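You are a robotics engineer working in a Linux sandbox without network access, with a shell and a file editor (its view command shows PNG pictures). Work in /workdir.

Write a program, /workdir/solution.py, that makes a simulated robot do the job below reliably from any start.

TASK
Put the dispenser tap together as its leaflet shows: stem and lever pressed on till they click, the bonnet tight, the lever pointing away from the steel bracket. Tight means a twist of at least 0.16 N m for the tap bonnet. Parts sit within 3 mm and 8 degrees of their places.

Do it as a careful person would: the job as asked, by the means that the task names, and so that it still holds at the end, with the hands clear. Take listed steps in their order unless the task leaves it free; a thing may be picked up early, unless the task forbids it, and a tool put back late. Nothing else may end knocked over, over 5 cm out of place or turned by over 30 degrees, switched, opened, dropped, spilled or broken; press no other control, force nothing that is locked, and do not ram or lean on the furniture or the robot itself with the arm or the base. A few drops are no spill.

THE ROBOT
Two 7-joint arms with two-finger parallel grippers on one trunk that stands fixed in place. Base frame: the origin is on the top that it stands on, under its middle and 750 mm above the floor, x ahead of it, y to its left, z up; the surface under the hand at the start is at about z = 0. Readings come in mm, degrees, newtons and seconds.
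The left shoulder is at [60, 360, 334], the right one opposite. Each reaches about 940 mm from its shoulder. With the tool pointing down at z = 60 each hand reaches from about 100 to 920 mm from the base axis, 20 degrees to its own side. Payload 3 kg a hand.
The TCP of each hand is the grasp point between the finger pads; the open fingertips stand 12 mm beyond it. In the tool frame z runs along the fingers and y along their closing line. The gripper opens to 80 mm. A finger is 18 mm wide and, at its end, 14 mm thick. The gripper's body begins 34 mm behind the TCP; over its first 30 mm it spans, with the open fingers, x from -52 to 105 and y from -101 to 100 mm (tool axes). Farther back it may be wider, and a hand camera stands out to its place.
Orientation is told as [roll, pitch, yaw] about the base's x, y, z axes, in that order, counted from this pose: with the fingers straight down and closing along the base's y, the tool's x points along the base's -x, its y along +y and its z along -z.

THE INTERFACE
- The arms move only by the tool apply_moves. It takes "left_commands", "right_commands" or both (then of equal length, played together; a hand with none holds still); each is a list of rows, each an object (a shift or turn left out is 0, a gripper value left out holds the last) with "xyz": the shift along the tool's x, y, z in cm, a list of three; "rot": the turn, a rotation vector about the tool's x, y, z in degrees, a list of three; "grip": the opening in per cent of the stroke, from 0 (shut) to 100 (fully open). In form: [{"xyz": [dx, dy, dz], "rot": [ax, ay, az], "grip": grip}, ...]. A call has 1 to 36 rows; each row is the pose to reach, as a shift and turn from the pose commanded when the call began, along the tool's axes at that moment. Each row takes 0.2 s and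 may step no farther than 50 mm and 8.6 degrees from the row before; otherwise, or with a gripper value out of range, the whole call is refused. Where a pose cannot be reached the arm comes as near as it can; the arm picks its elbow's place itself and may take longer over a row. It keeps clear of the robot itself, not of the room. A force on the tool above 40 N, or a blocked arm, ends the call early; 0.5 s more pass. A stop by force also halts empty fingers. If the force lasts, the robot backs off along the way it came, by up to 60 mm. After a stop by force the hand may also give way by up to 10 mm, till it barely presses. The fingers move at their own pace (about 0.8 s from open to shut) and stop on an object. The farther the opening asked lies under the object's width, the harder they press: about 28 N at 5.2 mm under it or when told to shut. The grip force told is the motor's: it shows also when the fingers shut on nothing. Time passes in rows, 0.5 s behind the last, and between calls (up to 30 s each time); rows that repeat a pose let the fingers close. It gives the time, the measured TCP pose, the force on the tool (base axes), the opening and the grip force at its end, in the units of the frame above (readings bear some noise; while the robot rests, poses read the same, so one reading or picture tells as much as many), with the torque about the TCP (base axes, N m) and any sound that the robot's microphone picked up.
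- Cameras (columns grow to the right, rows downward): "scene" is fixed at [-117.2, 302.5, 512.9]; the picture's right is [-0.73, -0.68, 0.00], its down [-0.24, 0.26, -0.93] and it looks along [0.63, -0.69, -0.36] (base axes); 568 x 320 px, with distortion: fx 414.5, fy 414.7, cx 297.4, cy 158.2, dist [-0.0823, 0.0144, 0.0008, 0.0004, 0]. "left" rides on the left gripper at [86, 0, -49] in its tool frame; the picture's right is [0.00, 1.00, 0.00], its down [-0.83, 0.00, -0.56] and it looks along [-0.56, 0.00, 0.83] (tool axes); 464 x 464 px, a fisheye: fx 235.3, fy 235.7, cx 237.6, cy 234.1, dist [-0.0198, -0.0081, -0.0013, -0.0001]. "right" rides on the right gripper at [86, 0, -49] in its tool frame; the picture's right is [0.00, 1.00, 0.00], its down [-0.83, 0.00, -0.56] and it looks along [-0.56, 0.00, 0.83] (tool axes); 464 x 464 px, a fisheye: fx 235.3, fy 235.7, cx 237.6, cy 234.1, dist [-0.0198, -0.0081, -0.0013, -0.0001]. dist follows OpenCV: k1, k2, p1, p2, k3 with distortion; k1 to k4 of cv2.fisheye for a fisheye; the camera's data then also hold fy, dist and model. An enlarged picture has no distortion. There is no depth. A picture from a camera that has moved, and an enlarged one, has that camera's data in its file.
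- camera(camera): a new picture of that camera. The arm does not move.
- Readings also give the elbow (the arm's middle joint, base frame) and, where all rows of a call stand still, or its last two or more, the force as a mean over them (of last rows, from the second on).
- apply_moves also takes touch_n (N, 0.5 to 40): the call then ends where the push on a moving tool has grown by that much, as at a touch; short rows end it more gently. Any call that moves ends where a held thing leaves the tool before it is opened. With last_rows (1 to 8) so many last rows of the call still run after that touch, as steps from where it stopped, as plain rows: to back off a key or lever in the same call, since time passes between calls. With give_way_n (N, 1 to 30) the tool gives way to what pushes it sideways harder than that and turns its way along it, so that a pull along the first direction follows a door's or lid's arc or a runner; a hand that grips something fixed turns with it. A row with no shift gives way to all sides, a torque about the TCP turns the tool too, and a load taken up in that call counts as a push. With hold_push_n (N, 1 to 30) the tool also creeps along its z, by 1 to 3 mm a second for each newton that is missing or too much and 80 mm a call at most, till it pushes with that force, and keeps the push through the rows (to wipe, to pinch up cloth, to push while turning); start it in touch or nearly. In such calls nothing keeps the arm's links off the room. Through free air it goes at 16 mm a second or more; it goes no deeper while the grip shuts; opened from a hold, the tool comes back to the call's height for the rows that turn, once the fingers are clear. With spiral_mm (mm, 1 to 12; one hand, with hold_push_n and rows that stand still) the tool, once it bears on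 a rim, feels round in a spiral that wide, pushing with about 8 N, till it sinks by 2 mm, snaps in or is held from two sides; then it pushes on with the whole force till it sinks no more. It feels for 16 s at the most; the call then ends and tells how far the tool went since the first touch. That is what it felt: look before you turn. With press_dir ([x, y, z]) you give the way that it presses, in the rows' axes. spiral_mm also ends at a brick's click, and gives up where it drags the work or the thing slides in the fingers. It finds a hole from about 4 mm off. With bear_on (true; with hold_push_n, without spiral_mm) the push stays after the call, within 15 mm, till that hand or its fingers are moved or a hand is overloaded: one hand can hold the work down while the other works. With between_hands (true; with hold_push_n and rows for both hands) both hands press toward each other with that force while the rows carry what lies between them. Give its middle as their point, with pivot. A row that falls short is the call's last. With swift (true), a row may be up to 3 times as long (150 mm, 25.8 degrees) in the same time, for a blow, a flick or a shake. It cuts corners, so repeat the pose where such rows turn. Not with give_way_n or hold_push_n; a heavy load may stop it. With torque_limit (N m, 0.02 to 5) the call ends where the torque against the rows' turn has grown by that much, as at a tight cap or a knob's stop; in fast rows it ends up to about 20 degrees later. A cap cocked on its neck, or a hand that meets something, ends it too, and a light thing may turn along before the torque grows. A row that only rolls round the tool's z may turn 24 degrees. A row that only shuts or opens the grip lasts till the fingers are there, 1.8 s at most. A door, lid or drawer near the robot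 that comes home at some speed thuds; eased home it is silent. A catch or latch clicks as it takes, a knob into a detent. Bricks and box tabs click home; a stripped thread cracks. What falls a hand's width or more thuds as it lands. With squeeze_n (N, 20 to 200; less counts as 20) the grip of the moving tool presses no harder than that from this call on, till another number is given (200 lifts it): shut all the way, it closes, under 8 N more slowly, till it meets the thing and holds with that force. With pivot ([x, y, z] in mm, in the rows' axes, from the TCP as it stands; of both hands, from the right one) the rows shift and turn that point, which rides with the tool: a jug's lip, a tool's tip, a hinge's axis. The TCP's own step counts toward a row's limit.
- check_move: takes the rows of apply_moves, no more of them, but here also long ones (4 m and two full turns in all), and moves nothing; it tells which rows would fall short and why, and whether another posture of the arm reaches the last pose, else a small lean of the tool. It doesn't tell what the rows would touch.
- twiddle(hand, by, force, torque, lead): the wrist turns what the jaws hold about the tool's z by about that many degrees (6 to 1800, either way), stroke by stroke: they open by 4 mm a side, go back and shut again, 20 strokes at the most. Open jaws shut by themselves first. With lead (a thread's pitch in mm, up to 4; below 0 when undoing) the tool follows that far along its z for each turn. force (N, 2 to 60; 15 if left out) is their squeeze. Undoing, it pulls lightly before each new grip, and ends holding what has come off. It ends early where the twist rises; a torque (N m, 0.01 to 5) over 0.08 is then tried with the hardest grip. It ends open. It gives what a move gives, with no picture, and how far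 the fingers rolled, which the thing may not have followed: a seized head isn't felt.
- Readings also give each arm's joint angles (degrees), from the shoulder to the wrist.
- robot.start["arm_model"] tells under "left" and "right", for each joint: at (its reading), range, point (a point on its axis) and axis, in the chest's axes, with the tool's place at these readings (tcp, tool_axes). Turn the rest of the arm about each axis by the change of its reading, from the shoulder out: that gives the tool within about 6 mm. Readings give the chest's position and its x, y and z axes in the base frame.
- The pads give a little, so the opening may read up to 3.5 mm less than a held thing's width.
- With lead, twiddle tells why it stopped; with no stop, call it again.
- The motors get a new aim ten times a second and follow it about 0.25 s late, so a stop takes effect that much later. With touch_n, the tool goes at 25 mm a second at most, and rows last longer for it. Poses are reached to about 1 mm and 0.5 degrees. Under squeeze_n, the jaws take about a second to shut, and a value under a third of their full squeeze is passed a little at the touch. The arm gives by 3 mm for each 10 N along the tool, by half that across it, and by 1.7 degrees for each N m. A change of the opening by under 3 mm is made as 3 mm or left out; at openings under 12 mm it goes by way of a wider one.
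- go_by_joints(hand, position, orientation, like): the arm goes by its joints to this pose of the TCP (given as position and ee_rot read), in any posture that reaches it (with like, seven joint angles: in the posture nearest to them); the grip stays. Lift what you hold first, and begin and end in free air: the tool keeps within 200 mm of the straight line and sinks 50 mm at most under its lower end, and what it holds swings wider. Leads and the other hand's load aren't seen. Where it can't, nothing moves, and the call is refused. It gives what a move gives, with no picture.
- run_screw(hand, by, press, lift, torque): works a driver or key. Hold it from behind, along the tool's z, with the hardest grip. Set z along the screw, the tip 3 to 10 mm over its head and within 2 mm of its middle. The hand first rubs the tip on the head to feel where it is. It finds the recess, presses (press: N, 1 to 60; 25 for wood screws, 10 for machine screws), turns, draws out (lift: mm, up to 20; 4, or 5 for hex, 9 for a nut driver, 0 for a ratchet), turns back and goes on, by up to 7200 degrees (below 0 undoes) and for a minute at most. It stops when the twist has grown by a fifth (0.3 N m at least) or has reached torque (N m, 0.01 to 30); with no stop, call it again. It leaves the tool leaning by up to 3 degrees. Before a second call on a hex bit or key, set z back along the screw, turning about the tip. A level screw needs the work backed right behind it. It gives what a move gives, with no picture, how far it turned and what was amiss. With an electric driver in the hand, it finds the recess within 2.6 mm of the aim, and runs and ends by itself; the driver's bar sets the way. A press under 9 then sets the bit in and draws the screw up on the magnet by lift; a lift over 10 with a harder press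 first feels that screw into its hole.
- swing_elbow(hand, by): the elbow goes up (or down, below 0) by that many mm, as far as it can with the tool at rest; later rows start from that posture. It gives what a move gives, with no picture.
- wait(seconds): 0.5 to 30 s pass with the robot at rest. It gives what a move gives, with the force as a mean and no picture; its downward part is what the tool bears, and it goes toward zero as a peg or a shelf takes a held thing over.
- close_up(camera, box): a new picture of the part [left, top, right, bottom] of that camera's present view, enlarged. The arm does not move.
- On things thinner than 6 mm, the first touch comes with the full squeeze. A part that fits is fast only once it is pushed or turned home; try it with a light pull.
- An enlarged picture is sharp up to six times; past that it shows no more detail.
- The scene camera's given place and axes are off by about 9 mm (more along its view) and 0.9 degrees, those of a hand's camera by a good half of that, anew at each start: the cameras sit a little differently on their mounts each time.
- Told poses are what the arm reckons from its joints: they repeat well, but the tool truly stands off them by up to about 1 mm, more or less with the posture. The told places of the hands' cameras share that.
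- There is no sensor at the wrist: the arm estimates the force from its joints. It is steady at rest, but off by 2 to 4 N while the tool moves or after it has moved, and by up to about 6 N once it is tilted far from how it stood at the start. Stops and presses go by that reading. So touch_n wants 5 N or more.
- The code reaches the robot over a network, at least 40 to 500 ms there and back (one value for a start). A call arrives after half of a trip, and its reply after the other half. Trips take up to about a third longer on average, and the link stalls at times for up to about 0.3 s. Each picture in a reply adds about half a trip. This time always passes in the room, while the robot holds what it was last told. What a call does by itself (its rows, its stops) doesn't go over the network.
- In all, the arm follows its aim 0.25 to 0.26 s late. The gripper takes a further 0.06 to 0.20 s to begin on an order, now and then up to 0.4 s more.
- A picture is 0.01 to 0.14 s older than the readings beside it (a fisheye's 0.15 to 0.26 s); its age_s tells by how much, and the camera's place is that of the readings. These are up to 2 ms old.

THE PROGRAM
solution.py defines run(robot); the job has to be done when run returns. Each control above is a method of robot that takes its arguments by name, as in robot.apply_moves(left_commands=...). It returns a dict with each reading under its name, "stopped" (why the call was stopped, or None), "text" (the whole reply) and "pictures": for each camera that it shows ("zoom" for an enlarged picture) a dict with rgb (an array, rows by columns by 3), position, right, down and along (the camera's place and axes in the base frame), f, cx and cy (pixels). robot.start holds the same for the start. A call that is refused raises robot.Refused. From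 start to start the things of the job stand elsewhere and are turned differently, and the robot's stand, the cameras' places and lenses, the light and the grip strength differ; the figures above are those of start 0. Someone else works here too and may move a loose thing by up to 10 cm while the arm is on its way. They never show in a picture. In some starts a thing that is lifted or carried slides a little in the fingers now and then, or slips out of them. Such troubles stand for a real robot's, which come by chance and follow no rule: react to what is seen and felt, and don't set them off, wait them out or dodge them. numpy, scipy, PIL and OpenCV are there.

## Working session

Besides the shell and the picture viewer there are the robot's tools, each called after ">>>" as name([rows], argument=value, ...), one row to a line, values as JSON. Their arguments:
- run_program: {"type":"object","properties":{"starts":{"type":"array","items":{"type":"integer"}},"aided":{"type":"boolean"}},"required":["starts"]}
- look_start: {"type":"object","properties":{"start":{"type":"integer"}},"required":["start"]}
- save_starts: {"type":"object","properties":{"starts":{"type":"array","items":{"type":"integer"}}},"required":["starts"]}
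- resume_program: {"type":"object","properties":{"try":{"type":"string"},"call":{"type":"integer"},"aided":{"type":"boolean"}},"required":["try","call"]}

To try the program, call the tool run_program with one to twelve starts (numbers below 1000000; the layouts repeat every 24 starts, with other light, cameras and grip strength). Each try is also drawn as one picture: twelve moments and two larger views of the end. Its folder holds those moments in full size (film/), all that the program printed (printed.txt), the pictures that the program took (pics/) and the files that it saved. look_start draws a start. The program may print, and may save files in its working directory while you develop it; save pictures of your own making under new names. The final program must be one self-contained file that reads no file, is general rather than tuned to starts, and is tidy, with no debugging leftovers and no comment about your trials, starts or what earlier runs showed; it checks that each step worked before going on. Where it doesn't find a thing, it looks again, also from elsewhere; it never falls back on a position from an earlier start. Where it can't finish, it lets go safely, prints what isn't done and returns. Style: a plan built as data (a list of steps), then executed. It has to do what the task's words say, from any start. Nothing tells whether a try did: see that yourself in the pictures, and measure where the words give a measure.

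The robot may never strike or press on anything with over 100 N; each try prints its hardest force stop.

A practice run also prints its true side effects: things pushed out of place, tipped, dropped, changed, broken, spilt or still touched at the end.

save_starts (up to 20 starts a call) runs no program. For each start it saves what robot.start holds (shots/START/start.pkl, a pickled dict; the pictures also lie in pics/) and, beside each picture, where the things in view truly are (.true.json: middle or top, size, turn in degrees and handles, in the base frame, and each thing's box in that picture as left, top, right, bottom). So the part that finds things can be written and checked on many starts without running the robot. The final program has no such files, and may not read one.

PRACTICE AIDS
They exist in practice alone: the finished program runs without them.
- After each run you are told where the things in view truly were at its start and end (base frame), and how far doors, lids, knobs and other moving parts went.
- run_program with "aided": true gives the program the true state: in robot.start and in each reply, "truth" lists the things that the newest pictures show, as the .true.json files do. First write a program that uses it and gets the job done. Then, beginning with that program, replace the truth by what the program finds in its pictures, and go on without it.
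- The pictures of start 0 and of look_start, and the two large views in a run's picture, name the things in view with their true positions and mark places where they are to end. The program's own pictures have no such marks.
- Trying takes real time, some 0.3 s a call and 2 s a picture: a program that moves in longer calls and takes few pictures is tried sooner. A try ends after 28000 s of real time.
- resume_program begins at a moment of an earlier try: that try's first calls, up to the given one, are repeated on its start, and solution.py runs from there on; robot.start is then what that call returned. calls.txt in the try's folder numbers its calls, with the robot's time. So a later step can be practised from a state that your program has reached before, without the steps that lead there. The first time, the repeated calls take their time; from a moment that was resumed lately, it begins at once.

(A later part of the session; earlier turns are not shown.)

>>> run_program(starts=[24,25,26,27,28,29,30,31,32,33,34,35])

```text
start 24: the program ran to its end; ended at 24 s after 34 calls; force stops 0; side effects: none; picture: runs/012_start24/film.png
truly, at the start (base frame, mm): seal cup middle [284.0, -540.0, 10.0], turned 161.0 degrees; tap spring middle [496.0, -467.0, 6.0], turned 37.0 degrees; valve stem middle [385.0, -584.0, 6.0], turned -176.0 degrees; tap bonnet middle [453.0, -408.0, 10.0], turned -152.0 degrees; blue tap lever middle [255.0, -455.0, 20.0], turned 144.0 degrees; mill spindle middle [403.0, -95.0, 68.0], turned -90.0 degrees; spring collar middle [403.0, -41.0, 18.0], turned -90.0 degrees; dispenser tap leaflet middle [637.0, -391.0, 133.0], turned -89.0 degrees; mill spring middle [403.0, 13.0, 20.0], turned -90.0 degrees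; grind ring middle [406.0, 67.0, 21.0], turned -90.0 degrees; domed nut middle [346.0, -98.0, 23.0], turned -90.0 degrees; thumb nut middle [346.0, -44.0, 21.0], turned -90.0 degrees; thumb nut middle [346.0, 9.0, 21.0], turned -90.0 degrees; mill parts board middle [348.0, -15.0, 11.0], turned -90.0 degrees; cone burr middle [342.0, 65.0, 23.0], turned -90.0 degrees; hand mill leaflet middle [642.0, 230.0, 133.0], turned -90.0 degrees
truly, at the end (base frame, mm): seal cup middle [284.0, -540.0, 10.0], turned 161.0 degrees; tap spring middle [496.0, -467.0, 6.0], turned 37.0 degrees; valve stem middle [385.0, -584.0, 6.0], turned -176.0 degrees; tap bonnet middle [453.0, -408.0, 10.0], turned -152.0 degrees; blue tap lever middle [255.0, -455.0, 20.0], turned 144.0 degrees; dispenser tap leaflet middle [637.0, -391.0, 133.0], turned -89.0 degrees; hand mill leaflet middle [642.0, 230.0, 133.0], turned -90.0 degrees; tap parts board middle [256.0, -394.0, 13.0], turned -69.0 degrees; mill spindle middle [403.0, -95.0, 68.0], turned -90.0 degrees; mill case middle [333.0, 200.0, 69.0], turned -90.0 degrees; ring burr middle [423.0, 355.0, 9.0], turned -90.0 degrees; domed nut middle [346.0, -98.0, 23.0], turned -90.0 degrees; grind ring middle [406.0, 67.0, 21.0], turned -90.0 degrees

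start 25: the program ran to its end; ended at 20 s after 34 calls; force stops 0; side effects: none; picture: runs/012_start25/film.png
truly, at the start (base frame, mm): seal cup middle [273.0, -275.0, 10.0], turned 19.0 degrees; tap spring middle [411.0, -393.0, 6.0], turned 44.0 degrees; valve stem middle [441.0, -287.0, 6.0], turned 8.0 degrees; tap bonnet middle [435.0, -510.0, 10.0], turned -155.0 degrees; blue tap lever middle [353.0, -490.0, 19.0], turned 147.0 degrees; mill spindle middle [403.0, -95.0, 68.0], turned -90.0 degrees; spring collar middle [403.0, -41.0, 18.0], turned -90.0 degrees; mill spring middle [403.0, 13.0, 20.0], turned -90.0 degrees; grind ring middle [406.0, 67.0, 21.0], turned -90.0 degrees; domed nut middle [346.0, -98.0, 23.0], turned -90.0 degrees; thumb nut middle [346.0, -44.0, 21.0], turned -90.0 degrees; thumb nut middle [346.0, 9.0, 21.0], turned -90.0 degrees; mill parts board middle [348.0, -15.0, 11.0], turned -90.0 degrees; dispenser tap leaflet middle [607.0, -359.0, 133.0], turned -80.0 degrees; cone burr middle [342.0, 65.0, 23.0], turned -90.0 degrees; hand mill leaflet middle [642.0, 230.0, 133.0], turned -90.0 degrees
truly, at the end (base frame, mm): seal cup middle [273.0, -275.0, 10.0], turned 19.0 degrees; tap spring middle [411.0, -393.0, 6.0], turned 44.0 degrees; valve stem middle [441.0, -287.0, 6.0], turned 8.0 degrees; tap bonnet middle [435.0, -510.0, 10.0], turned -155.0 degrees; blue tap lever middle [353.0, -490.0, 19.0], turned 147.0 degrees; dispenser tap leaflet middle [607.0, -359.0, 133.0], turned -80.0 degrees; hand mill leaflet middle [642.0, 230.0, 133.0], turned -90.0 degrees; tap parts board middle [322.0, -522.0, 13.0], turned -102.0 degrees; mill spindle middle [403.0, -95.0, 68.0], turned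 -90.0 degrees; mill case middle [333.0, 200.0, 69.0], turned -90.0 degrees; ring burr middle [423.0, 355.0, 9.0], turned -90.0 degrees; domed nut middle [346.0, -98.0, 23.0], turned -90.0 degrees; grind ring middle [406.0, 67.0, 21.0], turned -90.0 degrees; cone burr middle [342.0, 65.0, 23.0], turned -90.0 degrees

start 26: the program ran to its end; ended at 18 s after 34 calls; force stops 0; side effects: none; picture: runs/012_start26/film.png
truly, at the start (base frame, mm): seal cup middle [403.0, -654.0, 10.0], turned 50.0 degrees; tap spring middle [277.0, -517.0, 20.0], turned -104.0 degrees; valve stem middle [417.0, -605.0, 6.0], turned -13.0 degrees; tap bonnet middle [201.0, -624.0, 10.0], turned 72.0 degrees; blue tap lever middle [377.0, -427.0, 6.0], turned 136.0 degrees; tap parts board middle [298.0, -545.0, 13.0], turned -90.0 degrees; dispenser tap leaflet middle [568.0, -400.0, 133.0], turned -83.0 degrees; mill spindle middle [353.0, -145.0, 68.0], turned -90.0 degrees; hand mill leaflet middle [592.0, 180.0, 133.0], turned -90.0 degrees; spring collar middle [353.0, -91.0, 18.0], turned -90.0 degrees; mill spring middle [353.0, -37.0, 20.0], turned -90.0 degrees; grind ring middle [356.0, 17.0, 21.0], turned -90.0 degrees; thumb nut middle [296.0, -94.0, 21.0], turned -90.0 degrees; thumb nut middle [296.0, -41.0, 21.0], turned -90.0 degrees; domed nut middle [296.0, -148.0, 23.0], turned -90.0 degrees; mill parts board middle [298.0, -65.0, 11.0], turned -90.0 degrees
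truly, at the end (base frame, mm): seal cup middle [403.0, -654.0, 10.0], turned 50.0 degrees; tap spring middle [277.0, -517.0, 20.0], turned -104.0 degrees; valve stem middle [417.0, -605.0, 6.0], turned -13.0 degrees; tap bonnet middle [201.0, -624.0, 10.0], turned 72.0 degrees; blue tap lever middle [377.0, -427.0, 6.0], turned 136.0 degrees; dispenser tap leaflet middle [568.0, -400.0, 133.0], turned -83.0 degrees; hand mill leaflet middle [592.0, 180.0, 133.0], turned -90.0 degrees; mill spindle middle [353.0, -145.0, 68.0], turned -90.0 degrees; tap parts board middle [298.0, -545.0, 13.0], turned -90.0 degrees; domed nut middle [296.0, -148.0, 23.0], turned -90.0 degrees; ring burr middle [373.0, 305.0, 9.0], turned -90.0 degrees; spring collar middle [353.0, -91.0, 18.0], turned -90.0 degrees; mill case middle [283.0, 150.0, 69.0], turned -90.0 degrees; thumb nut middle [296.0, -94.0, 21.0], turned -90.0 degrees; crank knob middle [240.0, -120.0, 29.0], turned -90.0 degrees

start 27: the program ran to its end; ended at 18 s after 34 calls; force stops 0; side effects: none; picture: runs/012_start27/film.png
truly, at the start (base frame, mm): seal cup middle [236.0, -573.0, 10.0], turned 128.0 degrees; tap spring middle [455.0, -338.0, 6.0], turned 5.0 degrees; valve stem middle [269.0, -313.0, 6.0], turned -10.0 degrees; tap bonnet middle [454.0, -540.0, 10.0], turned 10.0 degrees; blue tap lever middle [337.0, -576.0, 11.0], turned -151.0 degrees; mill spindle middle [403.0, -95.0, 68.0], turned -90.0 degrees; spring collar middle [403.0, -41.0, 18.0], turned -90.0 degrees; mill spring middle [403.0, 13.0, 20.0], turned -90.0 degrees; tap parts board middle [348.0, -495.0, 13.0], turned -90.0 degrees; grind ring middle [406.0, 67.0, 21.0], turned -90.0 degrees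; domed nut middle [346.0, -98.0, 23.0], turned -90.0 degrees; thumb nut middle [346.0, -44.0, 21.0], turned -90.0 degrees; dispenser tap leaflet middle [624.0, -409.0, 133.0], turned -86.0 degrees; thumb nut middle [346.0, 9.0, 21.0], turned -90.0 degrees; hand mill leaflet middle [642.0, 230.0, 133.0], turned -90.0 degrees; mill parts board middle [348.0, -15.0, 11.0], turned -90.0 degrees
truly, at the end (base frame, mm): seal cup middle [236.0, -573.0, 10.0], turned 128.0 degrees; tap spring middle [455.0, -338.0, 6.0], turned 5.0 degrees; valve stem middle [269.0, -313.0, 6.0], turned -10.0 degrees; tap bonnet middle [454.0, -540.0, 10.0], turned 10.0 degrees; blue tap lever middle [337.0, -576.0, 11.0], turned -151.0 degrees; dispenser tap leaflet middle [624.0, -409.0, 133.0], turned -86.0 degrees; tap parts board middle [348.0, -495.0, 13.0], turned -90.0 degrees; hand mill leaflet middle [642.0, 230.0, 133.0], turned -90.0 degrees; mill spindle middle [403.0, -95.0, 68.0], turned -90.0 degrees; mill case middle [333.0, 200.0, 69.0], turned -90.0 degrees; ring burr middle [423.0, 355.0, 9.0], turned -90.0 degrees; domed nut middle [346.0, -98.0, 23.0], turned -90.0 degrees; grind ring middle [406.0, 67.0, 21.0], turned -90.0 degrees; cone burr middle [342.0, 65.0, 23.0], turned -90.0 degrees

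start 28: the program ran to its end; ended at 31 s after 34 calls; force stops 0; side effects: none; picture: runs/012_start28/film.png
truly, at the start (base frame, mm): seal cup middle [462.0, -384.0, 10.0], turned 177.0 degrees; tap spring middle [324.0, -397.0, 20.0], turned -131.0 degrees; valve stem middle [441.0, -309.0, 6.0], turned 139.0 degrees; tap bonnet middle [246.0, -476.0, 10.0], turned -46.0 degrees; blue tap lever middle [349.0, -279.0, 6.0], turned 85.0 degrees; mill spindle middle [403.0, 5.0, 68.0], turned -90.0 degrees; spring collar middle [403.0, 59.0, 18.0], turned -90.0 degrees; domed nut middle [346.0, 2.0, 23.0], turned -90.0 degrees; mill spring middle [403.0, 113.0, 20.0], turned -90.0 degrees; thumb nut middle [346.0, 56.0, 21.0], turned -90.0 degrees; dispenser tap leaflet middle [599.0, -202.0, 133.0], turned -88.0 degrees; thumb nut middle [346.0, 109.0, 21.0], turned -90.0 degrees; mill parts board middle [348.0, 85.0, 11.0], turned -90.0 degrees; grind ring middle [406.0, 167.0, 21.0], turned -90.0 degrees; crank knob middle [290.0, 30.0, 29.0], turned -90.0 degrees; tap parts board middle [348.0, -395.0, 13.0], turned -90.0 degrees
truly, at the end (base frame, mm): seal cup middle [462.0, -384.0, 10.0], turned 177.0 degrees; tap spring middle [324.0, -397.0, 20.0], turned -131.0 degrees; valve stem middle [441.0, -309.0, 6.0], turned 139.0 degrees; tap bonnet middle [246.0, -476.0, 10.0], turned -46.0 degrees; blue tap lever middle [349.0, -279.0, 6.0], turned 85.0 degrees; dispenser tap leaflet middle [599.0, -202.0, 133.0], turned -88.0 degrees; tap parts board middle [348.0, -395.0, 13.0], turned -90.0 degrees; hand mill leaflet middle [642.0, 330.0, 133.0], turned -90.0 degrees; mill case middle [333.0, 300.0, 69.0], turned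 -90.0 degrees; grind ring middle [406.0, 167.0, 21.0], turned -90.0 degrees; mill spring middle [403.0, 113.0, 20.0], turned -90.0 degrees; cone burr middle [342.0, 165.0, 23.0], turned -90.0 degrees; mill spindle middle [403.0, 5.0, 68.0], turned -90.0 degrees; thumb nut middle [346.0, 109.0, 21.0], turned -90.0 degrees; spring collar middle [403.0, 59.0, 18.0], turned -90.0 degrees; ring burr middle [423.0, 455.0, 9.0], turned -90.0 degrees

start 29: the program ran to its end; ended at 25 s after 34 calls; force stops 0; side effects: none; picture: runs/012_start29/film.png
truly, at the start (base frame, mm): seal cup middle [221.0, -234.0, 10.0], turned 31.0 degrees; tap spring middle [404.0, -395.0, 20.0], turned -43.0 degrees; valve stem middle [460.0, -273.0, 6.0], turned -112.0 degrees; tap bonnet middle [336.0, -285.0, 10.0], turned 108.0 degrees; blue tap lever middle [253.0, -473.0, 6.0], turned 115.0 degrees; mill spindle middle [403.0, 5.0, 68.0], turned -90.0 degrees; tap parts board middle [348.0, -395.0, 13.0], turned -90.0 degrees; spring collar middle [403.0, 59.0, 18.0], turned -90.0 degrees; domed nut middle [346.0, 2.0, 23.0], turned -90.0 degrees; thumb nut middle [346.0, 56.0, 21.0], turned -90.0 degrees; mill spring middle [403.0, 113.0, 20.0], turned -90.0 degrees; crank knob middle [290.0, 30.0, 29.0], turned -90.0 degrees; thumb nut middle [346.0, 109.0, 21.0], turned -90.0 degrees; mill parts board middle [348.0, 85.0, 11.0], turned -90.0 degrees; grind ring middle [406.0, 167.0, 21.0], turned -90.0 degrees; cone burr middle [342.0, 165.0, 23.0], turned -90.0 degrees
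truly, at the end (base frame, mm): seal cup middle [221.0, -234.0, 10.0], turned 31.0 degrees; tap spring middle [404.0, -395.0, 20.0], turned -43.0 degrees; valve stem middle [460.0, -273.0, 6.0], turned -112.0 degrees; tap bonnet middle [336.0, -285.0, 10.0], turned 108.0 degrees; blue tap lever middle [253.0, -473.0, 6.0], turned 115.0 degrees; dispenser tap leaflet middle [607.0, -305.0, 133.0], turned -90.0 degrees; tap parts board middle [348.0, -395.0, 13.0], turned -90.0 degrees; hand mill leaflet middle [642.0, 330.0, 133.0], turned -90.0 degrees; mill case middle [333.0, 300.0, 69.0], turned -90.0 degrees; grind ring middle [406.0, 167.0, 21.0], turned -90.0 degrees; mill spring middle [403.0, 113.0, 20.0], turned -90.0 degrees; cone burr middle [342.0, 165.0, 23.0], turned -90.0 degrees; mill spindle middle [403.0, 5.0, 68.0], turned -90.0 degrees; thumb nut middle [346.0, 109.0, 21.0], turned -90.0 degrees; spring collar middle [403.0, 59.0, 18.0], turned -90.0 degrees; ring burr middle [423.0, 455.0, 9.0], turned -90.0 degrees

start 30: the program ran to its end; ended at 24 s after 34 calls; force stops 0; side effects: none; picture: runs/012_start30/film.png
truly, at the start (base frame, mm): seal cup middle [428.0, -368.0, 10.0], turned -47.0 degrees; tap spring middle [308.0, -507.0, 6.0], turned -3.0 degrees; valve stem middle [206.0, -550.0, 6.0], turned -94.0 degrees; tap bonnet middle [261.0, -473.0, 10.0], turned -82.0 degrees; blue tap lever middle [364.0, -639.0, 20.0], turned -66.0 degrees; tap parts board middle [387.0, -628.0, 13.0], turned -82.0 degrees; mill spindle middle [403.0, -195.0, 68.0], turned -90.0 degrees; dispenser tap leaflet middle [617.0, -472.0, 133.0], turned -98.0 degrees; grind ring middle [406.0, -33.0, 21.0], turned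 -90.0 degrees; mill spring middle [403.0, -87.0, 20.0], turned -90.0 degrees; spring collar middle [403.0, -141.0, 18.0], turned -90.0 degrees; thumb nut middle [346.0, -91.0, 21.0], turned -90.0 degrees; cone burr middle [342.0, -35.0, 23.0], turned -90.0 degrees; thumb nut middle [346.0, -144.0, 21.0], turned -90.0 degrees; hand mill leaflet middle [642.0, 130.0, 133.0], turned -90.0 degrees; mill parts board middle [348.0, -115.0, 11.0], turned -90.0 degrees
truly, at the end (base frame, mm): seal cup middle [428.0, -368.0, 10.0], turned -47.0 degrees; tap spring middle [308.0, -507.0, 6.0], turned -3.0 degrees; valve stem middle [206.0, -550.0, 6.0], turned -94.0 degrees; tap bonnet middle [261.0, -473.0, 10.0], turned -82.0 degrees; blue tap lever middle [364.0, -639.0, 20.0], turned -66.0 degrees; dispenser tap leaflet middle [617.0, -472.0, 133.0], turned -98.0 degrees; mill spindle middle [403.0, -195.0, 68.0], turned -90.0 degrees; domed nut middle [346.0, -198.0, 23.0], turned -90.0 degrees; hand mill leaflet middle [642.0, 130.0, 133.0], turned -90.0 degrees; spring collar middle [403.0, -141.0, 18.0], turned -90.0 degrees; thumb nut middle [346.0, -144.0, 21.0], turned -90.0 degrees; crank knob middle [290.0, -170.0, 29.0], turned -90.0 degrees; tap parts board middle [387.0, -628.0, 13.0], turned -82.0 degrees; ring burr middle [423.0, 255.0, 9.0], turned -90.0 degrees; mill spring middle [403.0, -87.0, 20.0], turned -90.0 degrees; mill parts board middle [348.0, -115.0, 11.0], turned -90.0 degrees

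start 31: the program ran to its end; ended at 15 s after 34 calls; force stops 0; side effects: none; picture: runs/012_start31/film.png
truly, at the start (base frame, mm): seal cup middle [420.0, -335.0, 10.0], turned 109.0 degrees; tap spring middle [440.0, -430.0, 6.0], turned -51.0 degrees; valve stem middle [337.0, -489.0, 6.0], turned 18.0 degrees; tap bonnet middle [414.0, -283.0, 10.0], turned 1.0 degrees; blue tap lever middle [245.0, -448.0, 6.0], turned -140.0 degrees; mill spindle middle [403.0, 5.0, 68.0], turned -90.0 degrees; dispenser tap leaflet middle [608.0, -225.0, 133.0], turned -100.0 degrees; spring collar middle [403.0, 59.0, 18.0], turned -90.0 degrees; mill spring middle [403.0, 113.0, 20.0], turned -90.0 degrees; domed nut middle [346.0, 2.0, 23.0], turned -90.0 degrees; thumb nut middle [346.0, 56.0, 21.0], turned -90.0 degrees; tap parts board middle [348.0, -395.0, 13.0], turned -90.0 degrees; grind ring middle [406.0, 167.0, 21.0], turned -90.0 degrees; thumb nut middle [346.0, 109.0, 21.0], turned -90.0 degrees; mill parts board middle [348.0, 85.0, 11.0], turned -90.0 degrees; crank knob middle [290.0, 30.0, 29.0], turned -90.0 degrees
truly, at the end (base frame, mm): seal cup middle [420.0, -335.0, 10.0], turned 109.0 degrees; tap spring middle [440.0, -430.0, 6.0], turned -51.0 degrees; valve stem middle [337.0, -489.0, 6.0], turned 18.0 degrees; tap bonnet middle [414.0, -283.0, 10.0], turned 1.0 degrees; blue tap lever middle [245.0, -448.0, 6.0], turned -140.0 degrees; dispenser tap leaflet middle [608.0, -225.0, 133.0], turned -100.0 degrees; tap parts board middle [348.0, -395.0, 13.0], turned -90.0 degrees; hand mill leaflet middle [642.0, 330.0, 133.0], turned -90.0 degrees; mill case middle [333.0, 300.0, 69.0], turned -90.0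 degrees; grind ring middle [406.0, 167.0, 21.0], turned -90.0 degrees; mill spring middle [403.0, 113.0, 20.0], turned -90.0 degrees; cone burr middle [342.0, 165.0, 23.0], turned -90.0 degrees; mill spindle middle [403.0, 5.0, 68.0], turned -90.0 degrees; thumb nut middle [346.0, 109.0, 21.0], turned -90.0 degrees; spring collar middle [403.0, 59.0, 18.0], turned -90.0 degrees; ring burr middle [423.0, 455.0, 9.0], turned -90.0 degrees

start 32: the program ran to its end; ended at 27 s after 34 calls; force stops 0; side effects: none; picture: runs/012_start32/film.png
truly, at the start (base frame, mm): seal cup middle [218.0, -575.0, 10.0], turned -53.0 degrees; tap spring middle [513.0, -416.0, 6.0], turned 151.0 degrees; valve stem middle [435.0, -292.0, 6.0], turned 148.0 degrees; tap bonnet middle [294.0, -358.0, 10.0], turned 75.0 degrees; blue tap lever middle [374.0, -502.0, 20.0], turned 19.0 degrees; mill spindle middle [403.0, -95.0, 68.0], turned -90.0 degrees; spring collar middle [403.0, -41.0, 18.0], turned -90.0 degrees; mill spring middle [403.0, 13.0, 20.0], turned -90.0 degrees; grind ring middle [406.0, 67.0, 21.0], turned -90.0 degrees; domed nut middle [346.0, -98.0, 23.0], turned -90.0 degrees; thumb nut middle [346.0, -44.0, 21.0], turned -90.0 degrees; tap parts board middle [348.0, -495.0, 13.0], turned -90.0 degrees; thumb nut middle [346.0, 9.0, 21.0], turned -90.0 degrees; mill parts board middle [348.0, -15.0, 11.0], turned -90.0 degrees; dispenser tap leaflet middle [645.0, -400.0, 133.0], turned -89.0 degrees; cone burr middle [342.0, 65.0, 23.0], turned -90.0 degrees
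truly, at the end (base frame, mm): seal cup middle [218.0, -575.0, 10.0], turned -53.0 degrees; tap spring middle [513.0, -416.0, 6.0], turned 151.0 degrees; valve stem middle [435.0, -292.0, 6.0], turned 148.0 degrees; tap bonnet middle [294.0, -358.0, 10.0], turned 75.0 degrees; blue tap lever middle [374.0, -502.0, 20.0], turned 19.0 degrees; dispenser tap leaflet middle [645.0, -400.0, 133.0], turned -89.0 degrees; tap parts board middle [348.0, -495.0, 13.0], turned -90.0 degrees; hand mill leaflet middle [642.0, 230.0, 133.0], turned -90.0 degrees; mill spindle middle [403.0, -95.0, 68.0], turned -90.0 degrees; mill case middle [333.0, 200.0, 69.0], turned -90.0 degrees; ring burr middle [423.0, 355.0, 9.0], turned -90.0 degrees; domed nut middle [346.0, -98.0, 23.0], turned -90.0 degrees; grind ring middle [406.0, 67.0, 21.0], turned -90.0 degrees; cone burr middle [342.0, 65.0, 23.0], turned -90.0 degrees

start 33: the program ran to its end; ended at 22 s after 34 calls; force stops 0; side effects: none; picture: runs/012_start33/film.png
truly, at the start (base frame, mm): seal cup middle [447.0, -576.0, 10.0], turned -83.0 degrees; tap spring middle [268.0, -531.0, 20.0], turned -52.0 degrees; valve stem middle [458.0, -460.0, 6.0], turned 1.0 degrees; tap bonnet middle [178.0, -600.0, 10.0], turned 75.0 degrees; blue tap lever middle [321.0, -579.0, 16.0], turned 80.0 degrees; hand mill leaflet middle [642.0, 130.0, 133.0], turned -90.0 degrees; tap parts board middle [256.0, -581.0, 13.0], turned -73.0 degrees; grind ring middle [406.0, -33.0, 21.0], turned -90.0 degrees; mill spindle middle [403.0, -195.0, 68.0], turned -90.0 degrees; mill spring middle [403.0, -87.0, 20.0], turned -90.0 degrees; dispenser tap leaflet middle [635.0, -456.0, 133.0], turned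 -92.0 degrees; spring collar middle [403.0, -141.0, 18.0], turned -90.0 degrees; thumb nut middle [346.0, -91.0, 21.0], turned -90.0 degrees; cone burr middle [342.0, -35.0, 23.0], turned -90.0 degrees; thumb nut middle [346.0, -144.0, 21.0], turned -90.0 degrees; mill parts board middle [348.0, -115.0, 11.0], turned -90.0 degrees
truly, at the end (base frame, mm): seal cup middle [447.0, -576.0, 10.0], turned -83.0 degrees; valve stem middle [458.0, -460.0, 6.0], turned 1.0 degrees; tap bonnet middle [178.0, -600.0, 10.0], turned 75.0 degrees; blue tap lever middle [321.0, -579.0, 16.0], turned 80.0 degrees; dispenser tap leaflet middle [635.0, -456.0, 133.0], turned -92.0 degrees; mill spindle middle [403.0, -195.0, 68.0], turned -90.0 degrees; domed nut middle [346.0, -198.0, 23.0], turned -90.0 degrees; hand mill leaflet middle [642.0, 130.0, 133.0], turned -90.0 degrees; spring collar middle [403.0, -141.0, 18.0], turned -90.0 degrees; thumb nut middle [346.0, -144.0, 21.0], turned -90.0 degrees; crank knob middle [290.0, -170.0, 29.0], turned -90.0 degrees; ring burr middle [423.0, 255.0, 9.0], turned -90.0 degrees; tap parts board middle [256.0, -581.0, 13.0], turned -73.0 degrees; mill spring middle [403.0, -87.0, 20.0], turned -90.0 degrees; mill parts board middle [348.0, -115.0, 11.0], turned -90.0 degrees; mill case middle [333.0, 100.0, 69.0], turned -90.0 degrees

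start 34: the program ran to its end; ended at 27 s after 34 calls; force stops 0; side effects: none; picture: runs/012_start34/film.png
truly, at the start (base frame, mm): seal cup middle [298.0, -503.0, 10.0], turned 128.0 degrees; tap spring middle [318.0, -339.0, 20.0], turned -43.0 degrees; valve stem middle [157.0, -232.0, 6.0], turned 133.0 degrees; tap bonnet middle [235.0, -441.0, 10.0], turned 28.0 degrees; blue tap lever middle [420.0, -439.0, 6.0], turned 169.0 degrees; tap parts board middle [357.0, -377.0, 13.0], turned -99.0 degrees; dispenser tap leaflet middle [581.0, -241.0, 133.0], turned -82.0 degrees; mill spindle middle [403.0, 5.0, 68.0], turned -90.0 degrees; domed nut middle [346.0, 2.0, 23.0], turned -90.0 degrees; spring collar middle [403.0, 59.0, 18.0], turned -90.0 degrees; thumb nut middle [346.0, 56.0, 21.0], turned -90.0 degrees; crank knob middle [290.0, 30.0, 29.0], turned -90.0 degrees; mill spring middle [403.0, 113.0, 20.0], turned -90.0 degrees; thumb nut middle [346.0, 109.0, 21.0], turned -90.0 degrees; mill parts board middle [348.0, 85.0, 11.0], turned -90.0 degrees; grind ring middle [406.0, 167.0, 21.0], turned -90.0 degrees
truly, at the end (base frame, mm): seal cup middle [298.0, -503.0, 10.0], turned 128.0 degrees; tap spring middle [318.0, -339.0, 20.0], turned -43.0 degrees; valve stem middle [157.0, -232.0, 6.0], turned 133.0 degrees; tap bonnet middle [235.0, -441.0, 10.0], turned 28.0 degrees; blue tap lever middle [420.0, -439.0, 6.0], turned 169.0 degrees; dispenser tap leaflet middle [581.0, -241.0, 133.0], turned -82.0 degrees; tap parts board middle [357.0, -377.0, 13.0], turned -99.0 degrees; hand mill leaflet middle [642.0, 330.0, 133.0], turned -90.0 degrees; mill case middle [333.0, 300.0, 69.0], turned -90.0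 degrees; grind ring middle [406.0, 167.0, 21.0], turned -90.0 degrees; mill spring middle [403.0, 113.0, 20.0], turned -90.0 degrees; cone burr middle [342.0, 165.0, 23.0], turned -90.0 degrees; mill spindle middle [403.0, 5.0, 68.0], turned -90.0 degrees; thumb nut middle [346.0, 109.0, 21.0], turned -90.0 degrees; spring collar middle [403.0, 59.0, 18.0], turned -90.0 degrees; ring burr middle [423.0, 455.0, 9.0], turned -90.0 degrees

start 35: the program ran to its end; ended at 16 s after 34 calls; force stops 0; side effects: none; picture: runs/012_start35/film.png
truly, at the start (base frame, mm): seal cup middle [241.0, -334.0, 10.0], turned -15.0 degrees; tap spring middle [223.0, -575.0, 20.0], turned -99.0 degrees; valve stem middle [462.0, -468.0, 6.0], turned -64.0 degrees; tap bonnet middle [338.0, -361.0, 12.0], turned 70.0 degrees; blue tap lever middle [455.0, -524.0, 6.0], turned 66.0 degrees; mill spindle middle [403.0, -95.0, 68.0], turned -90.0 degrees; dispenser tap leaflet middle [623.0, -368.0, 133.0], turned -85.0 degrees; spring collar middle [403.0, -41.0, 18.0], turned -90.0 degrees; mill spring middle [403.0, 13.0, 20.0], turned -90.0 degrees; domed nut middle [346.0, -98.0, 23.0], turned -90.0 degrees; thumb nut middle [346.0, -44.0, 21.0], turned -90.0 degrees; thumb nut middle [346.0, 9.0, 21.0], turned -90.0 degrees; tap parts board middle [248.0, -503.0, 13.0], turned -65.0 degrees; grind ring middle [406.0, 67.0, 21.0], turned -90.0 degrees; crank knob middle [290.0, -70.0, 29.0], turned -90.0 degrees; mill parts board middle [348.0, -15.0, 11.0], turned -90.0 degrees
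truly, at the end (base frame, mm): seal cup middle [241.0, -334.0, 10.0], turned -15.0 degrees; tap spring middle [223.0, -575.0, 20.0], turned -99.0 degrees; valve stem middle [462.0, -468.0, 6.0], turned -64.0 degrees; tap bonnet middle [338.0, -361.0, 12.0], turned 70.0 degrees; blue tap lever middle [455.0, -524.0, 6.0], turned 66.0 degrees; dispenser tap leaflet middle [623.0, -368.0, 133.0], turned -85.0 degrees; hand mill leaflet middle [642.0, 230.0, 133.0], turned -90.0 degrees; mill spindle middle [403.0, -95.0, 68.0], turned -90.0 degrees; tap parts board middle [248.0, -503.0, 13.0], turned -65.0 degrees; mill case middle [333.0, 200.0, 69.0], turned -90.0 degrees; ring burr middle [423.0, 355.0, 9.0], turned -90.0 degrees; domed nut middle [346.0, -98.0, 23.0], turned -90.0 degrees; grind ring middle [406.0, 67.0, 21.0], turned -90.0 degrees; cone burr middle [342.0, 65.0, 23.0], turned -90.0 degrees
```

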